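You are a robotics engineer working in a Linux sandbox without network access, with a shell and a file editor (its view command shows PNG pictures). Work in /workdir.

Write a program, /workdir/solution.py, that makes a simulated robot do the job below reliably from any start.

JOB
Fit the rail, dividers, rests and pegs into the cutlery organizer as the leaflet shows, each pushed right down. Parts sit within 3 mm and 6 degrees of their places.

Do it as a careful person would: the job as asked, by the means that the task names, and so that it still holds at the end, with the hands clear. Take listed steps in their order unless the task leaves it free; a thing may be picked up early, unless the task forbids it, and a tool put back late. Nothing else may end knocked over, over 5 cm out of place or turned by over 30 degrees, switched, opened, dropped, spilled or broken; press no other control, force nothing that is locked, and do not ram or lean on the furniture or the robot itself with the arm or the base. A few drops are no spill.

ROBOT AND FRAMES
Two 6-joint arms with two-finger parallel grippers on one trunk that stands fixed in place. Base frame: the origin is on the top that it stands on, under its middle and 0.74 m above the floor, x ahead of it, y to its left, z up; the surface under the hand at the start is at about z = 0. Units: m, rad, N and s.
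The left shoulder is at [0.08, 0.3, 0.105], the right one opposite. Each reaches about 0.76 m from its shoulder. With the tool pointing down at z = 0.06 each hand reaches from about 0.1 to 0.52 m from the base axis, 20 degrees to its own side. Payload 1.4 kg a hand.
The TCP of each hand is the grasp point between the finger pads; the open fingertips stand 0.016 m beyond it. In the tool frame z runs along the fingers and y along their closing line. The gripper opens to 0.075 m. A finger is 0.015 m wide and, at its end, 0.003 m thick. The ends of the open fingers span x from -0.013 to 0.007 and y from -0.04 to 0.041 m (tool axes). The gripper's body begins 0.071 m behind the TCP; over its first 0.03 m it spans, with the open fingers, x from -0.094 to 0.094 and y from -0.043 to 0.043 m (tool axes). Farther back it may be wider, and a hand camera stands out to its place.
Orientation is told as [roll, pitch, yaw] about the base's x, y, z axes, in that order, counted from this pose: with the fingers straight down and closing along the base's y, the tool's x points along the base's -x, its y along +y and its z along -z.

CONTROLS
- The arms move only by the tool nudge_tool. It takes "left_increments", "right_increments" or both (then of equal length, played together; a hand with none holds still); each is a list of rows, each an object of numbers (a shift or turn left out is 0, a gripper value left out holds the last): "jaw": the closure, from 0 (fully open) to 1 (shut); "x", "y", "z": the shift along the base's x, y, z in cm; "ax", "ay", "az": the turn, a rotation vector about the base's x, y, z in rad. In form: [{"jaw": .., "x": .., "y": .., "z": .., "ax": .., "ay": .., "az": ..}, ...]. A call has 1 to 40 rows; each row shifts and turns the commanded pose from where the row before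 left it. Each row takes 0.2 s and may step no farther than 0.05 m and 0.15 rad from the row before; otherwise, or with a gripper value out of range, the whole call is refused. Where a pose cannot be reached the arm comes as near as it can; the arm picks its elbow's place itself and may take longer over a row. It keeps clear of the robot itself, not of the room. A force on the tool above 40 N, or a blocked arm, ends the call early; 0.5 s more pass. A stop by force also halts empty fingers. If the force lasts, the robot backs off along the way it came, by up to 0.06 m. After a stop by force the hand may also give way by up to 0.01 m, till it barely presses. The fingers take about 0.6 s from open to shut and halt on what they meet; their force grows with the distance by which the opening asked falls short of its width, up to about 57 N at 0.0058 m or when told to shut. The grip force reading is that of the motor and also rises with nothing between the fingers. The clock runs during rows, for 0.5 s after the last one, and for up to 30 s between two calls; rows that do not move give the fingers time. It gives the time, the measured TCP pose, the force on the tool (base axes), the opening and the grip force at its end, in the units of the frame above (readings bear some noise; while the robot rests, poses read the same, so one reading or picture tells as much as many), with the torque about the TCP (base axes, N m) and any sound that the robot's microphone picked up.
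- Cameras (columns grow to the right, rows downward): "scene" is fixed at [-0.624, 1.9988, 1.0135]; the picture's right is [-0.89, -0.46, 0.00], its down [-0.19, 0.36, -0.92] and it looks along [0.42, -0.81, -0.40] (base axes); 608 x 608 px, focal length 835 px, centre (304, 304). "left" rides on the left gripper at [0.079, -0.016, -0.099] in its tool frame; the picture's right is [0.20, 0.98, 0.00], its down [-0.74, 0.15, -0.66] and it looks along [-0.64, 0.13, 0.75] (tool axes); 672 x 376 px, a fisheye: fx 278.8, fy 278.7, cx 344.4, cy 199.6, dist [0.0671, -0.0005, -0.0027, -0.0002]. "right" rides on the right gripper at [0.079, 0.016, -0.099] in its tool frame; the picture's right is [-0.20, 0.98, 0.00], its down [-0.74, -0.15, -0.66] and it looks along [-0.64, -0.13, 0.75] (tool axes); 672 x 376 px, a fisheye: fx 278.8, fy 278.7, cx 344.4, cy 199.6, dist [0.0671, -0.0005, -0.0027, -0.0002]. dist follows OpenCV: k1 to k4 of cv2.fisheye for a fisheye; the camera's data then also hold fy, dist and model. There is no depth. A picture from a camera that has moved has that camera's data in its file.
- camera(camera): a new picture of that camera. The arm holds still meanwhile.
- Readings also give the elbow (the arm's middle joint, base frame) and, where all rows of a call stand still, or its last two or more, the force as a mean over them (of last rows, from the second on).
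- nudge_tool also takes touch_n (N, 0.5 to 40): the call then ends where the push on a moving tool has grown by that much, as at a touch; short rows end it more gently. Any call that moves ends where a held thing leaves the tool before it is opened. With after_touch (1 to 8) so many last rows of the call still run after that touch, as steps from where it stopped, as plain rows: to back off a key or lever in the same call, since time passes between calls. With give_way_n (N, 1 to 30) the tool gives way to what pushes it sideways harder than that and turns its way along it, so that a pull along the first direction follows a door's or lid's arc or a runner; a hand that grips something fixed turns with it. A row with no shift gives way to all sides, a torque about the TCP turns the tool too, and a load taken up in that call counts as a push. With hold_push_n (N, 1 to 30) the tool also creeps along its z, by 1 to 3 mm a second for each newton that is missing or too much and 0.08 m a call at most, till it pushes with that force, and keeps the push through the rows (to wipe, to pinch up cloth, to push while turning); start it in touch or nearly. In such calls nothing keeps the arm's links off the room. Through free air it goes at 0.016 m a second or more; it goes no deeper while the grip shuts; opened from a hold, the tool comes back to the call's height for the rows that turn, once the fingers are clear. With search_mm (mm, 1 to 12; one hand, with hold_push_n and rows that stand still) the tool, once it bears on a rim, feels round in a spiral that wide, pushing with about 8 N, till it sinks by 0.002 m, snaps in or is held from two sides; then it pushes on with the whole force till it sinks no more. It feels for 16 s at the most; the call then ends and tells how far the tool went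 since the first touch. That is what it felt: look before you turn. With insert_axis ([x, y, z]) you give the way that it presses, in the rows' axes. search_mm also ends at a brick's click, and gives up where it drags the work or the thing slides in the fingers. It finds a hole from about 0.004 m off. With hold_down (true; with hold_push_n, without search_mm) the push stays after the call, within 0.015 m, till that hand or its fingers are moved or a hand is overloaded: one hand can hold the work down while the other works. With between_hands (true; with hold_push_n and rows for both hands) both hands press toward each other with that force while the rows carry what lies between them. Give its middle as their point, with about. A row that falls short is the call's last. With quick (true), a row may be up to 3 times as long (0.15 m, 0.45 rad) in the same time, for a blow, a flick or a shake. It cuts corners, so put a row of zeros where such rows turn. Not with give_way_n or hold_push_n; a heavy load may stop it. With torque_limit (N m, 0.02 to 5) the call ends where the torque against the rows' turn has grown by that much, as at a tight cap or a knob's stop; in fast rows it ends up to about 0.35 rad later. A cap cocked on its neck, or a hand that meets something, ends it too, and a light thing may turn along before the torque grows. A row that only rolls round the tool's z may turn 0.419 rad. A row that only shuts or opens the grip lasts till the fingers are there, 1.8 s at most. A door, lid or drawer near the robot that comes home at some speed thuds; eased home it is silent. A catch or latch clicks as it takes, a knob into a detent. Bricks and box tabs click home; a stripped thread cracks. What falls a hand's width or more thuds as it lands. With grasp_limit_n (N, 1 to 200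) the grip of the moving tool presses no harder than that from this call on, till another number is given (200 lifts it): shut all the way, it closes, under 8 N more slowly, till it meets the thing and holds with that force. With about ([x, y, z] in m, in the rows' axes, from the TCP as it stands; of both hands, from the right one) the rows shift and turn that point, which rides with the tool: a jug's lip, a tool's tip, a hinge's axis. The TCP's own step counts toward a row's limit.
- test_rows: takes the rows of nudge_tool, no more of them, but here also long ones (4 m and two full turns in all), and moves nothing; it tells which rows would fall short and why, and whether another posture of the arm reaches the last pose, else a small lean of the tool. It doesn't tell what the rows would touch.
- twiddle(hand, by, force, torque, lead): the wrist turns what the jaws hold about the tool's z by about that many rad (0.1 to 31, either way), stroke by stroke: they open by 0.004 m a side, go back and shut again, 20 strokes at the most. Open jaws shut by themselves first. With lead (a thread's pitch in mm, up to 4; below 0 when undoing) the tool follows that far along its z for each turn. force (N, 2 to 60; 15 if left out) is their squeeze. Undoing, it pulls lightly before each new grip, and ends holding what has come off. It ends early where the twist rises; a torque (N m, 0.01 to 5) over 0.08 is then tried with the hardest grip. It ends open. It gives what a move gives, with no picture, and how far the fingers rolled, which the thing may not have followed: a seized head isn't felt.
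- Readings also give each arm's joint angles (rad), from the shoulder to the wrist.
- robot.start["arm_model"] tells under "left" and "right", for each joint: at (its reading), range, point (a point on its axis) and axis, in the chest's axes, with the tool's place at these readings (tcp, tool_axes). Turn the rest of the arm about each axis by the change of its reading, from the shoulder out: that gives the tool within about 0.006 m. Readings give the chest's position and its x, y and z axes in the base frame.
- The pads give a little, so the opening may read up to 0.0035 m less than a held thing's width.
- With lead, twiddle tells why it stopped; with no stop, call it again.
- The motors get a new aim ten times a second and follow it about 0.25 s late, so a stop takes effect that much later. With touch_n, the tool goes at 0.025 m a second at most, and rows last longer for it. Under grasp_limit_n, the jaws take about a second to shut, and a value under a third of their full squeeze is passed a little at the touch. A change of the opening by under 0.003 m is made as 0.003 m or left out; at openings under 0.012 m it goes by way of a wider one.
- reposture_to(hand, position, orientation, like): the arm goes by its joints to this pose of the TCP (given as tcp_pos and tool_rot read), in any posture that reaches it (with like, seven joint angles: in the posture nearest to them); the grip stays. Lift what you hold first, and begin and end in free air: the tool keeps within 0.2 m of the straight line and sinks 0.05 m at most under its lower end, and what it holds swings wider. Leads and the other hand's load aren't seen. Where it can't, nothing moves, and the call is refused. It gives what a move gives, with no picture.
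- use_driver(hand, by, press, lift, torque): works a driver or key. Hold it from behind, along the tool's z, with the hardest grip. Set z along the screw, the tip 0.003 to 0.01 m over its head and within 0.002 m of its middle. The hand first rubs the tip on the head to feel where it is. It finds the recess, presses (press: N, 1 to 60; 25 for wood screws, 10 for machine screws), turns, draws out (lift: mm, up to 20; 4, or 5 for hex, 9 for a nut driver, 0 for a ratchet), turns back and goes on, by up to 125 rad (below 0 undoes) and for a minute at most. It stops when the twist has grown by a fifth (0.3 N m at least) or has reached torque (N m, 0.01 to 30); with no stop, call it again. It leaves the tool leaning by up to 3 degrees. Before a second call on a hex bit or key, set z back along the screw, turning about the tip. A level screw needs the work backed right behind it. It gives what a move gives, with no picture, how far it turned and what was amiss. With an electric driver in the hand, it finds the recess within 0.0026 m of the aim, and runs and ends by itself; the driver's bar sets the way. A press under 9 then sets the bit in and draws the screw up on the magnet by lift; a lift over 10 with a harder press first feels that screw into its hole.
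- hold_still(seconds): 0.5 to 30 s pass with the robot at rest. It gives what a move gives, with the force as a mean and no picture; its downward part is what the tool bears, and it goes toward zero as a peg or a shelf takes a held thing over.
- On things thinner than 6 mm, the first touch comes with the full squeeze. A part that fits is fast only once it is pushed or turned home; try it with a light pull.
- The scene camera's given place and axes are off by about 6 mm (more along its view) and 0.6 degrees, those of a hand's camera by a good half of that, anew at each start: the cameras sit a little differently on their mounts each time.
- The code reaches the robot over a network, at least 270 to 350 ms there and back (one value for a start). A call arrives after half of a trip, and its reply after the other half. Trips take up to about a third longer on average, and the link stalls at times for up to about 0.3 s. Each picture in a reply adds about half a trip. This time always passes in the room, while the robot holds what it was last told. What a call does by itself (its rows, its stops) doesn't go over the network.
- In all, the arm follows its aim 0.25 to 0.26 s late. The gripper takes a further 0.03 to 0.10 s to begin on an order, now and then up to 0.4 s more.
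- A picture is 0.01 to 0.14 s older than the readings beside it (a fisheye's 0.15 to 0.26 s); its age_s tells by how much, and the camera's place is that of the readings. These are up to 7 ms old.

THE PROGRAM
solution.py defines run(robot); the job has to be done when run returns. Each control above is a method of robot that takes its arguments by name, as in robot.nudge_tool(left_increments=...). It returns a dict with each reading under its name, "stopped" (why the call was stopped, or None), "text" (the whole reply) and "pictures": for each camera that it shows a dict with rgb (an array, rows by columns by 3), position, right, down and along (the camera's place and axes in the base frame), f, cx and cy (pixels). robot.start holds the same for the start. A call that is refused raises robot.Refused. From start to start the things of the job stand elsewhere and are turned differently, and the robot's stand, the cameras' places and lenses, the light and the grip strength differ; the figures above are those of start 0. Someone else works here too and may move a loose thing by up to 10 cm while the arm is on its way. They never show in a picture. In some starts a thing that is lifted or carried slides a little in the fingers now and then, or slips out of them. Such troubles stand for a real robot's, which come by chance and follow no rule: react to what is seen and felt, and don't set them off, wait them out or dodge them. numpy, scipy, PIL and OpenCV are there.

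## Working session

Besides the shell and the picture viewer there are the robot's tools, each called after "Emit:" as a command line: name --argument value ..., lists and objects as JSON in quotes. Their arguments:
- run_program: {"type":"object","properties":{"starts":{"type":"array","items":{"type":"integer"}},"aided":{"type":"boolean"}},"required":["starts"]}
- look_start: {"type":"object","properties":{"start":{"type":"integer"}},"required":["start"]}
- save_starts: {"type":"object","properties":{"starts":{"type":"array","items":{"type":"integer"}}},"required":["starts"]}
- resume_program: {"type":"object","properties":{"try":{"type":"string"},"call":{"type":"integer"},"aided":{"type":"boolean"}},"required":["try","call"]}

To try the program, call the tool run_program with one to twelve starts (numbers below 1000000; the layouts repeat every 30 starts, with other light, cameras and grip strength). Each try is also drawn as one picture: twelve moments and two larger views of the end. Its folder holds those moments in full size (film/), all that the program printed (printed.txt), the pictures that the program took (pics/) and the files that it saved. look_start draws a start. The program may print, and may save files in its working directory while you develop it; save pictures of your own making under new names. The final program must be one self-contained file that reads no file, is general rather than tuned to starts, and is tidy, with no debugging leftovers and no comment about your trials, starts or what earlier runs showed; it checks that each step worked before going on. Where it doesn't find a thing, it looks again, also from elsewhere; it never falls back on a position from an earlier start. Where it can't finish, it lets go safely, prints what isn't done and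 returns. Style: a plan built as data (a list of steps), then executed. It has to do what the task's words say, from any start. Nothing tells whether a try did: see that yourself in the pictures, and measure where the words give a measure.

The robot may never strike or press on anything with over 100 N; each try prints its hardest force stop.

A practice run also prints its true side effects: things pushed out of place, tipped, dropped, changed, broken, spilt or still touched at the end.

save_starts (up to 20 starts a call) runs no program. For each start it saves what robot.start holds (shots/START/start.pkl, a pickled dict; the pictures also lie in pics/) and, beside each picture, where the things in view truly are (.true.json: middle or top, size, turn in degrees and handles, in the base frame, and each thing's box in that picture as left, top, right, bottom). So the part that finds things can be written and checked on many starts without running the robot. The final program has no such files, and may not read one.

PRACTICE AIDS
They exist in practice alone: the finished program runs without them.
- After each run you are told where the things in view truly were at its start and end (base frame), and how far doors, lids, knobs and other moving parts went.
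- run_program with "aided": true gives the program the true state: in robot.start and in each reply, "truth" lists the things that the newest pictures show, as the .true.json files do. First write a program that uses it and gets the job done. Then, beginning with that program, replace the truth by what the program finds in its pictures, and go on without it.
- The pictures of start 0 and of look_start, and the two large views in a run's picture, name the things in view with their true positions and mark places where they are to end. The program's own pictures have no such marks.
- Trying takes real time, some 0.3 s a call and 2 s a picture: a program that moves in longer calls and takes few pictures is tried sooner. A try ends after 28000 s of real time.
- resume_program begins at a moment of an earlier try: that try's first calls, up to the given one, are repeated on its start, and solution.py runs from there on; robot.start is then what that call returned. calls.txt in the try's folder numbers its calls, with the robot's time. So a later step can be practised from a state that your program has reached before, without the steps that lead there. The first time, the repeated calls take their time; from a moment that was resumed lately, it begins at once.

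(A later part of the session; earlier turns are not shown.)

View /tmp/last_164.png

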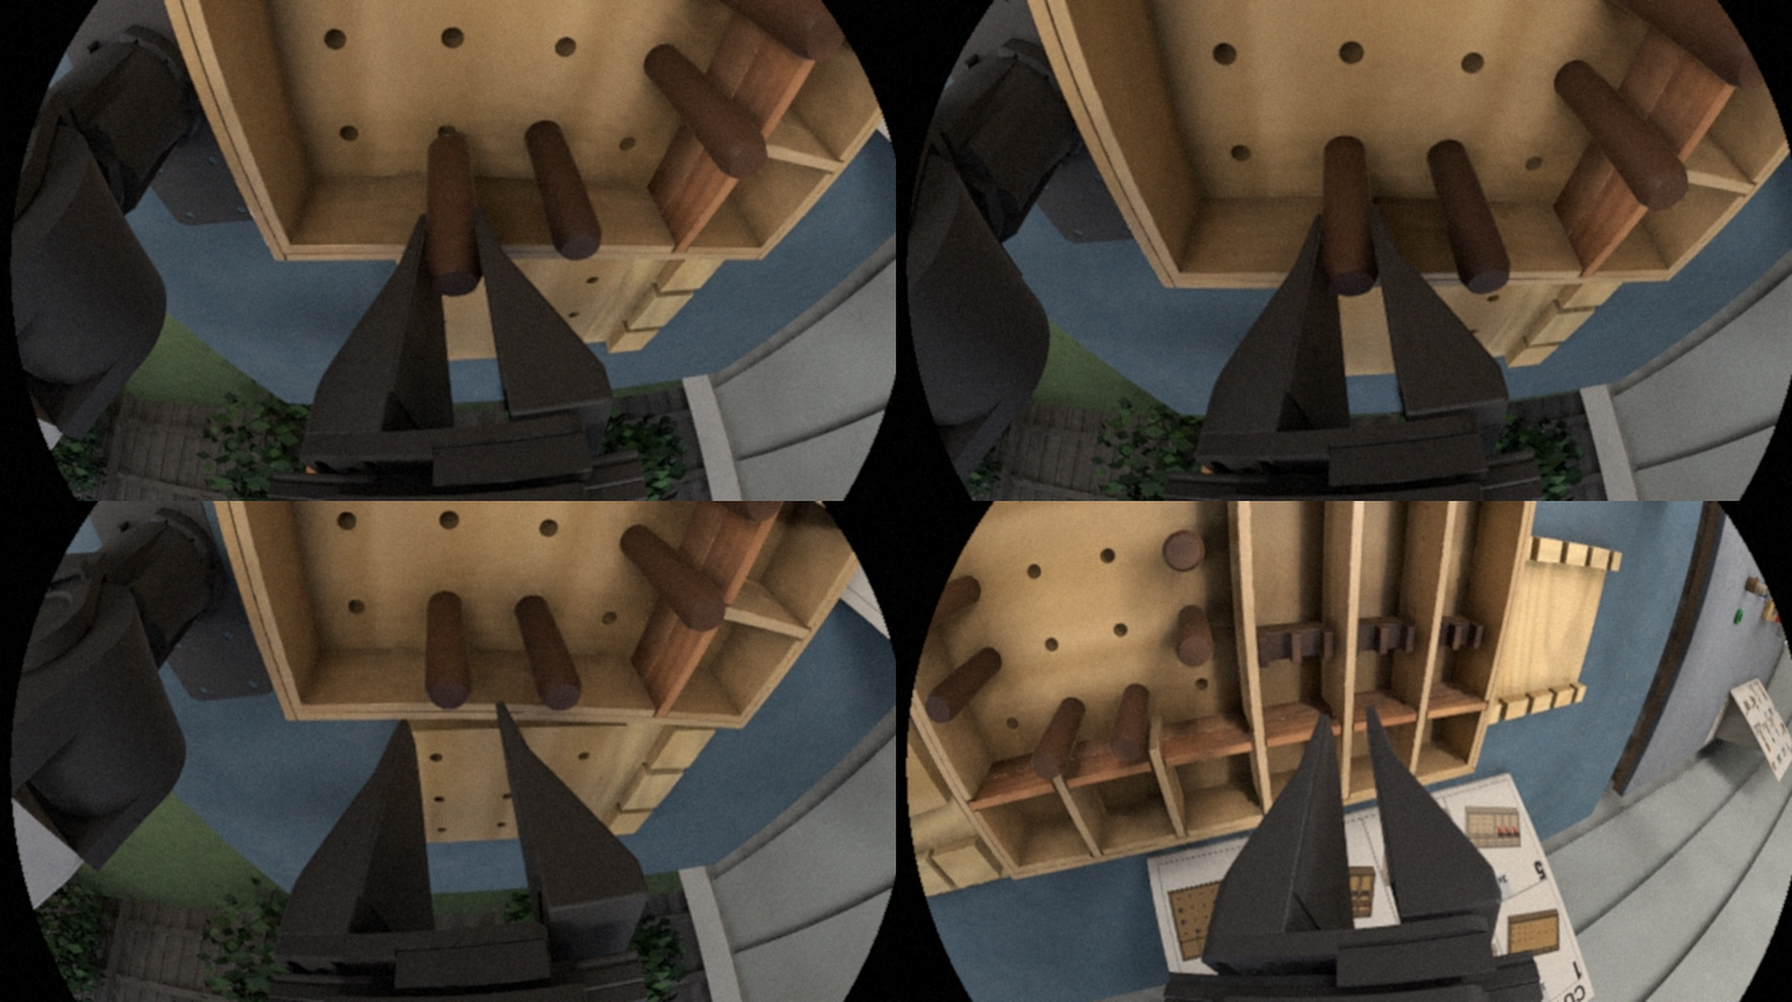

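View /tmp/last_168.png

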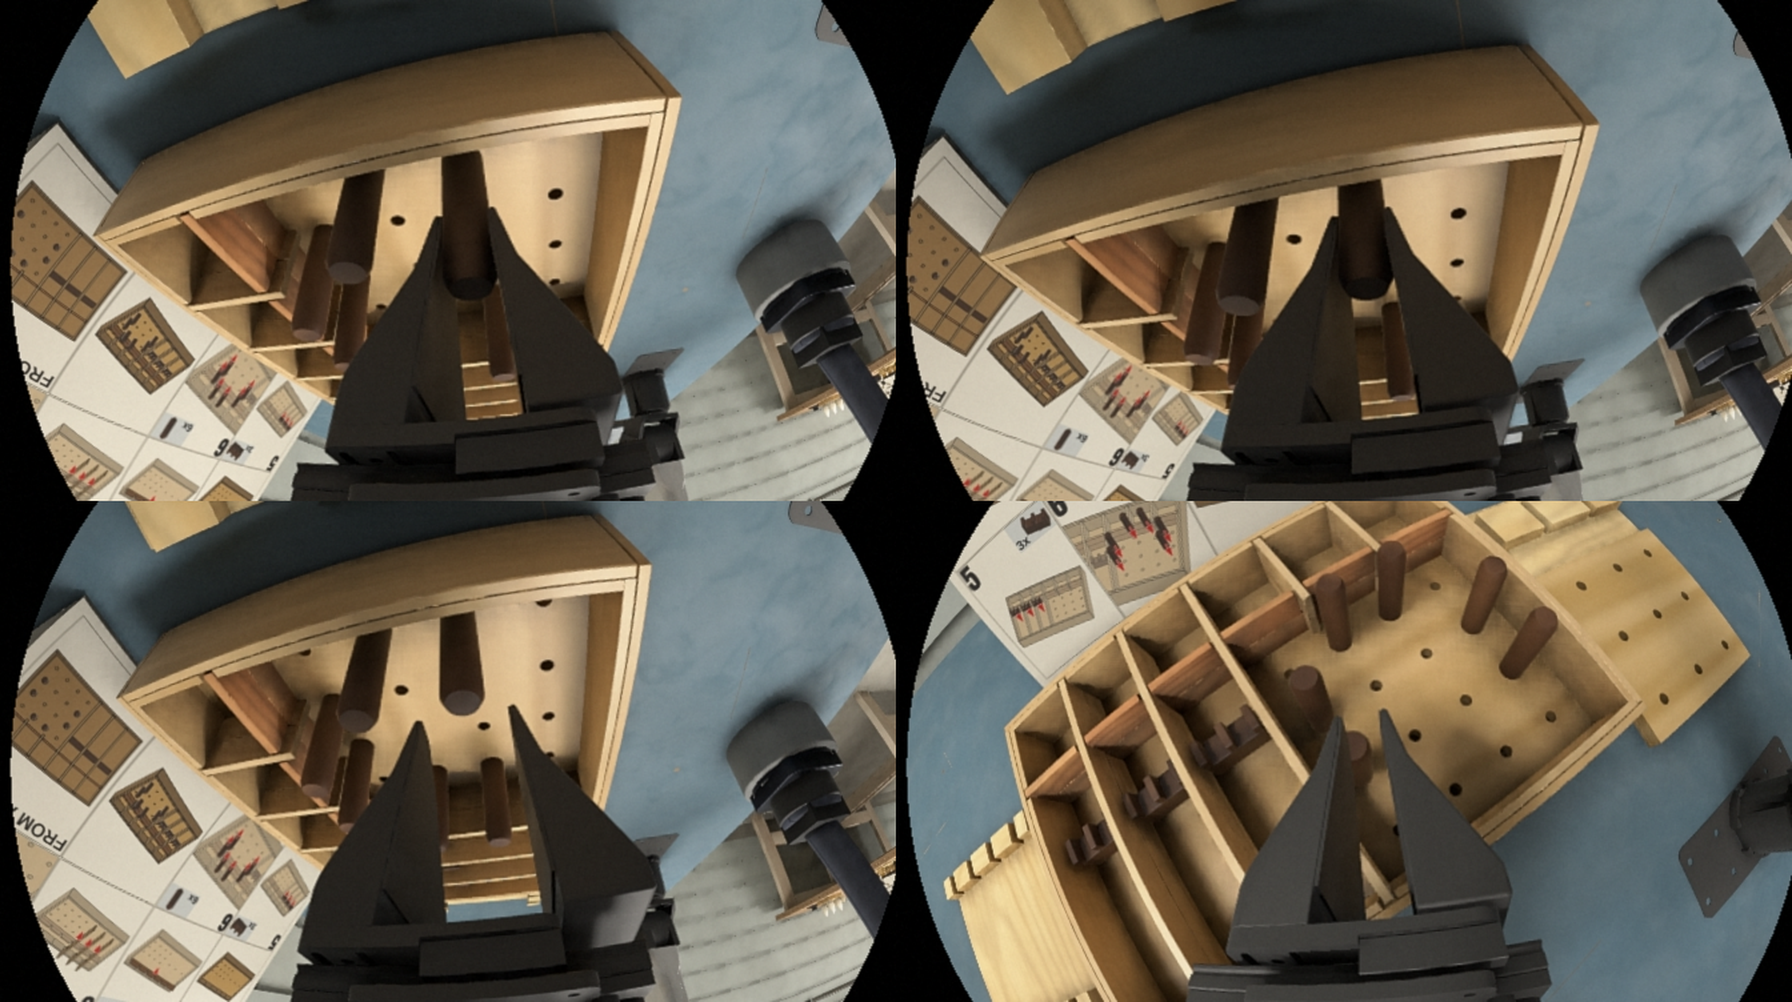

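View /tmp/last_160.png

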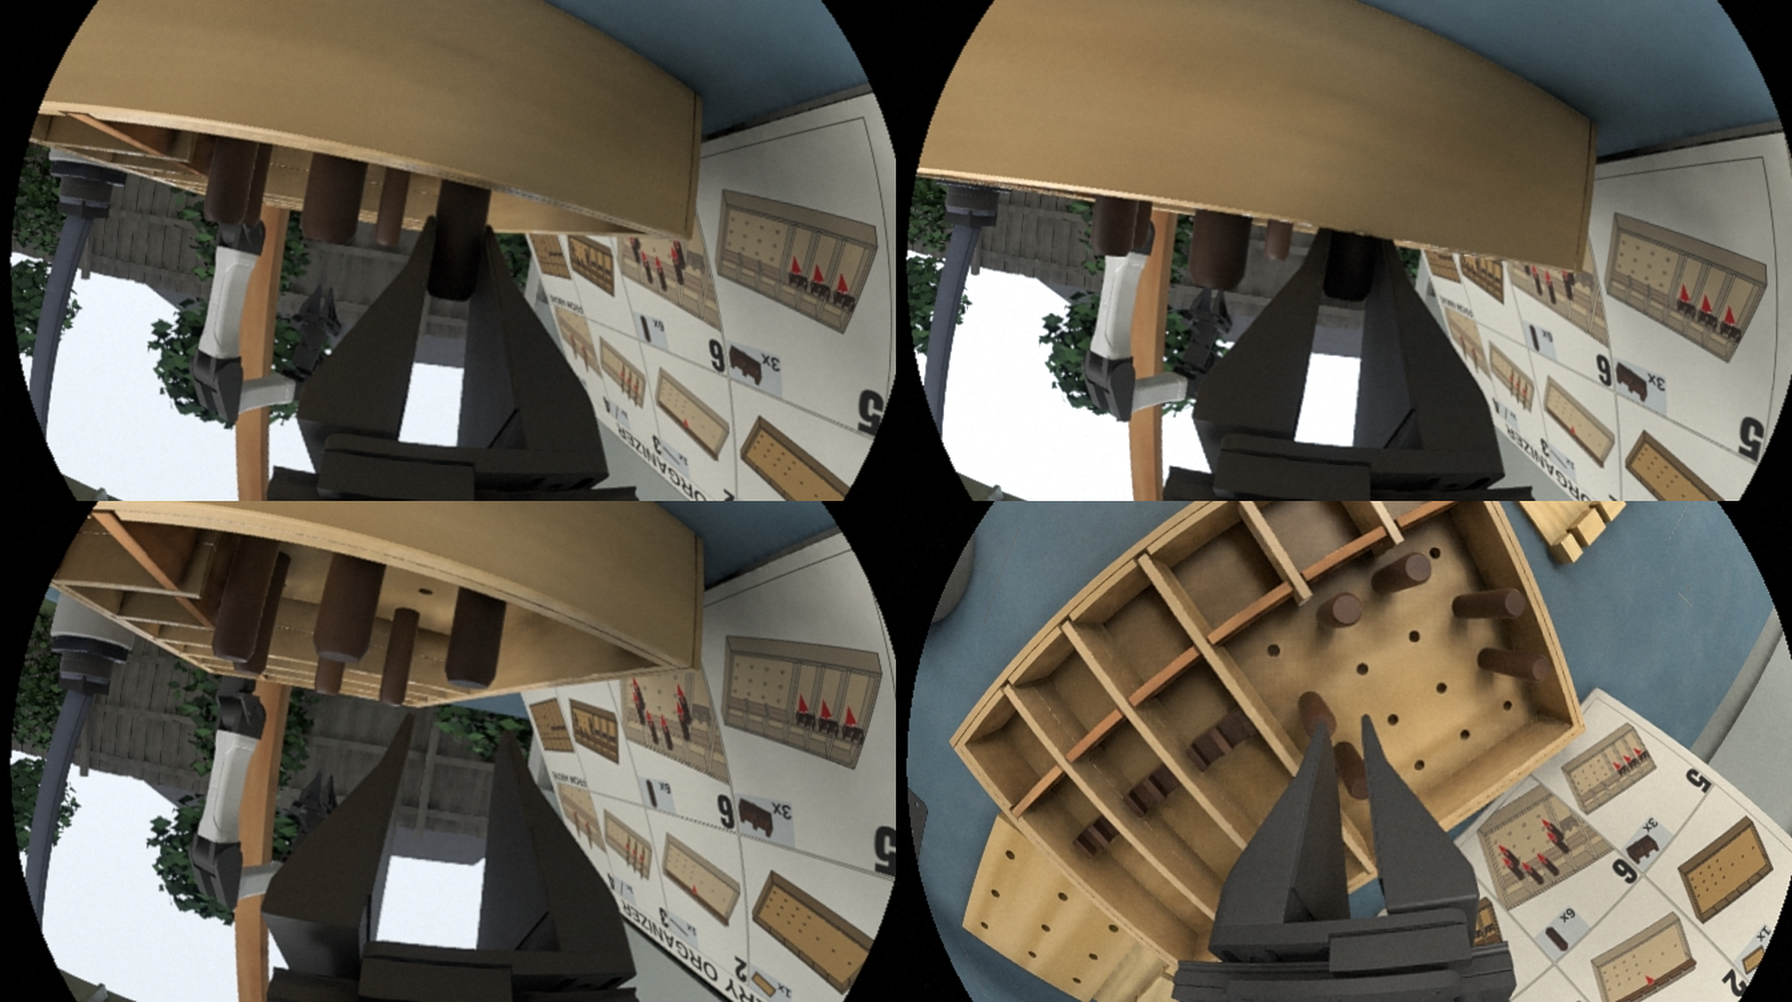

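View /tmp/last_169.png

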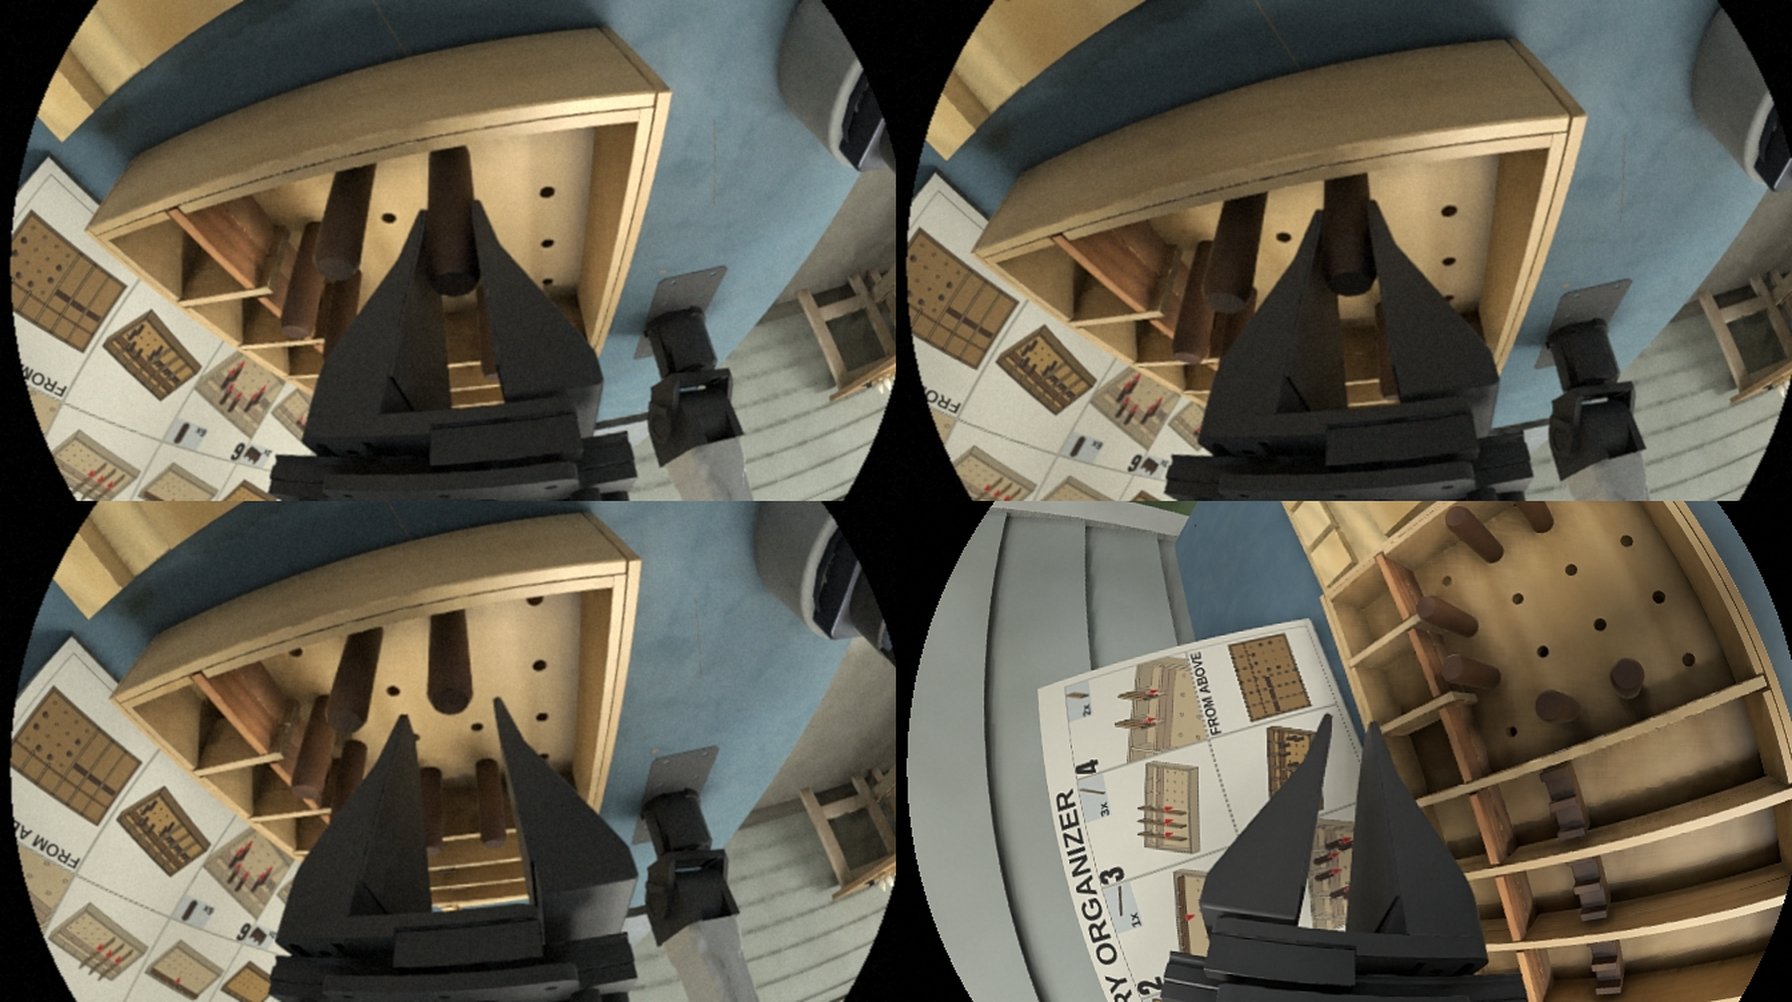

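```bash
cd /workdir; grep -nE "open\(|pickle|truth|imwrite|np\.load|np\.save|\.true|import " solution.py; echo ---; grep -niE "trial|debug|start [0-9]|earlier run|TODO|XXX" solution.py; echo ---; python3 -m py_compile solution.py && echo compiles; for d in runs/045_start* runs/047_start*; do cmp -s $d/solution.py solution.py && s=same || s=DIFF; echo "$d $s | $(tail -1 $d/printed.txt) | retries $(grep -c '^Trying again' $d/printed.txt) | left-tool $(grep -c 'held thing left' $d/printed.txt) | slid $(grep -c 'has slid' $d/printed.txt)"; done; echo; cat runs/047_start169/printed.txt; echo; cat runs/047_start160/printed.txt; echo; cat runs/045_start155/printed.txt
```

```text
7:import collections
8:import contextlib
9:import functools
10:import itertools
11:import math
13:import cv2
14:import numpy as np
772:        return self.true_frames(joints)[-1]
794:            joints = self._joints_for(goal @ inverse(self.true_pose(joints)) @ self.read_pose(joints))
813:        frames, body = self.true_frames(joints), np.vstack([BODY_BALLS, CAMERA_BALLS * (1, -self.side, 1, 1), load])
970:        end_poses = hand.true_pose(ends)
975:            sweep = norms(np.diff(carry(hand.true_pose(np.linspace(a, b, 5)), probes), axis=0)).sum(0).max()
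977:            away = norms(hand.true_pose(steps)[:, None, :3, 3] - end_poses[:, :3, 3])
998:                              key=lambda branch: 0.05 * norm(branch[-1] - joints) - hand.true_pose(branch[-1])[2, 3])
1012:        places = hand.true_pose(np.vstack([corners[:1], fine]))[:, :3, 3]
1015:        to_corner = norms(places[1:, None] - hand.true_pose(corners)[:, :3, 3]).min(1)
1443:            tools = hand.true_pose(joints)
2018:        aim = hand.true_pose(hand.aim)
---
507:def distinct(trials, values, gauge, count, apart):
508:    """The best few trials that lie this far apart, by the given gauge."""
511:        chosen.append(trials[values.argmax()])
512:        gaps = trials - chosen[-1]
525:    def scores(trials, blur):
526:        moved = (trials.astype(np.float32) @ motion.T).reshape(len(trials), -1, 2) + pixels.astype(np.float32)
530:        return (across * np.where(contour.signed, abs(across), 0.5 * across)).mean(1) - 0.003 * (trials ** 2).sum(1)
534:    trials = 1.2 * random.standard_normal((draws, 6))
535:    trials[0] = 0
536:    leaders = distinct(trials, scores(trials, 3.5 if np.trace(gauge) > 8 ** 2 else 2), gauge, 4 * starts, 4)
539:        trials = leaders[:, None] + random.standard_normal((len(leaders), 60, 6)) @ near.T
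540:        trials[:, 0] = leaders
541:        values = scores(trials.reshape(-1, 6), blur).reshape(len(leaders), -1)
542:        leaders = trials[np.arange(len(leaders)), values.argmax(1)]
543:    return [untwist(root @ trial) @ guess for trial in distinct(leaders, values.max(1), gauge, starts, 2.5)]
1261:            trials = leaders[:, None] + width / self.gauge * self.random.standard_t(3, (len(leaders), 60, 4))
1263:                trials[:, k] = leaders * (1, 1, 1, 1 - 2 * spun) + (0, 0, spun * math.pi, flipped * math.pi)
1264:            throws = trials.reshape(-1, 4)
1352:        def trial(guess):
1357:            fit = trial(guess)
1362:        fit = trial(max(guesses, key=worth))
1974:        self.offset = max(-self.errors[:300], key=lambda trial: self.chances(trial).min(0) @ self.weights)
---
compiles
runs/045_start147 same | All parts are fitted. | retries 1 | left-tool 0 | slid 4
runs/045_start148 same | All parts are fitted. | retries 0 | left-tool 0 | slid 0
runs/045_start149 same | All parts are fitted. | retries 0 | left-tool 0 | slid 0
runs/045_start150 same | All parts are fitted. | retries 0 | left-tool 0 | slid 6
runs/045_start151 same | All parts are fitted. | retries 0 | left-tool 0 | slid 0
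runs/045_start152 same | All parts are fitted. | retries 0 | left-tool 0 | slid 2
runs/045_start153 same | All parts are fitted. | retries 0 | left-tool 0 | slid 1
runs/045_start154 same | All parts are fitted. | retries 0 | left-tool 0 | slid 1
runs/045_start155 same | All parts are fitted. | retries 10 | left-tool 3 | slid 0
runs/045_start156 same | All parts are fitted. | retries 0 | left-tool 0 | slid 0
runs/045_start157 same | All parts are fitted. | retries 0 | left-tool 0 | slid 0
runs/045_start158 same | All parts are fitted. | retries 0 | left-tool 0 | slid 0
runs/047_start159 same | All parts are fitted. | retries 0 | left-tool 0 | slid 0
runs/047_start160 same | All parts are fitted. | retries 4 | left-tool 1 | slid 4
runs/047_start161 same | All parts are fitted. | retries 2 | left-tool 0 | slid 0
runs/047_start162 same | All parts are fitted. | retries 0 | left-tool 0 | slid 0
runs/047_start163 same | All parts are fitted. | retries 0 | left-tool 0 | slid 1
runs/047_start164 same | All parts are fitted. | retries 1 | left-tool 0 | slid 0
runs/047_start165 same | All parts are fitted. | retries 0 | left-tool 0 | slid 0
runs/047_start166 same | All parts are fitted. | retries 1 | left-tool 0 | slid 2
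runs/047_start167 same | All parts are fitted. | retries 0 | left-tool 0 | slid 0
runs/047_start168 same | All parts are fitted. | retries 0 | left-tool 0 | slid 0
runs/047_start169 same | All parts are fitted. | retries 8 | left-tool 1 | slid 1
runs/047_start170 same | All parts are fitted. | retries 0 | left-tool 0 | slid 0

Trying again at cross rail, because the left arm was stopped: stopped in row 8 (left hand): the held thing left the tool; the commanded pose is now the measured one.
Trying again at cross rail, because the rail isn't where it was.
Trying again at cross rail, because the fingers don't get round the rail.
Trying again at cross rail, because the rail isn't where it was.
Trying again at cross rail, because the fingers don't get round the rail.
Trying again at cross rail, because the rail isn't where it was.
Trying again at cross rail, because the rail isn't where it was.
Trying again at cross rail, because the fingers don't get round the rail.
The short divider has slid by 4 mm in the fingers.
All parts are fitted.

The long divider has slid by 5 mm in the fingers.
Trying again at long divider 3, because the left arm was stopped: stopped in row 7 (left hand): the held thing left the tool; the commanded pose is now the measured one.
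Trying again at long divider 3, because the long divider isn't where it was.
The long divider has slid by 4 mm in the fingers.
The short divider has slid by 6 mm in the fingers.
The rest has slid by 4 mm in the fingers.
Trying again at peg 6, because the peg isn't where it was.
Trying again at peg 6, because the left arm is at the end of its reach.
All parts are fitted.

Trying again at rest 3, because no free way for the right arm.
Trying again at peg 3, because the right arm was stopped: stopped in row 9 (right hand): the held thing left the tool; the commanded pose is now the measured one.
Trying again at peg 3, because the peg isn't where it was.
Trying again at peg 4, because the right arm was stopped: stopped in row 8 (right hand): the held thing left the tool; the commanded pose is now the measured one.
Trying again at peg 4, because the peg isn't where it was.
Trying again at peg 5, because the peg isn't where it was.
Trying again at peg 5, because the peg isn't where it was.
Trying again at peg 6, because the peg isn't where it was.
Trying again at peg 6, because the right arm was stopped: stopped in row 10 (right hand): the held thing left the tool; the commanded pose is now the measured one.
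Trying again at peg 6, because the peg isn't where it was.
All parts are fitted.
```

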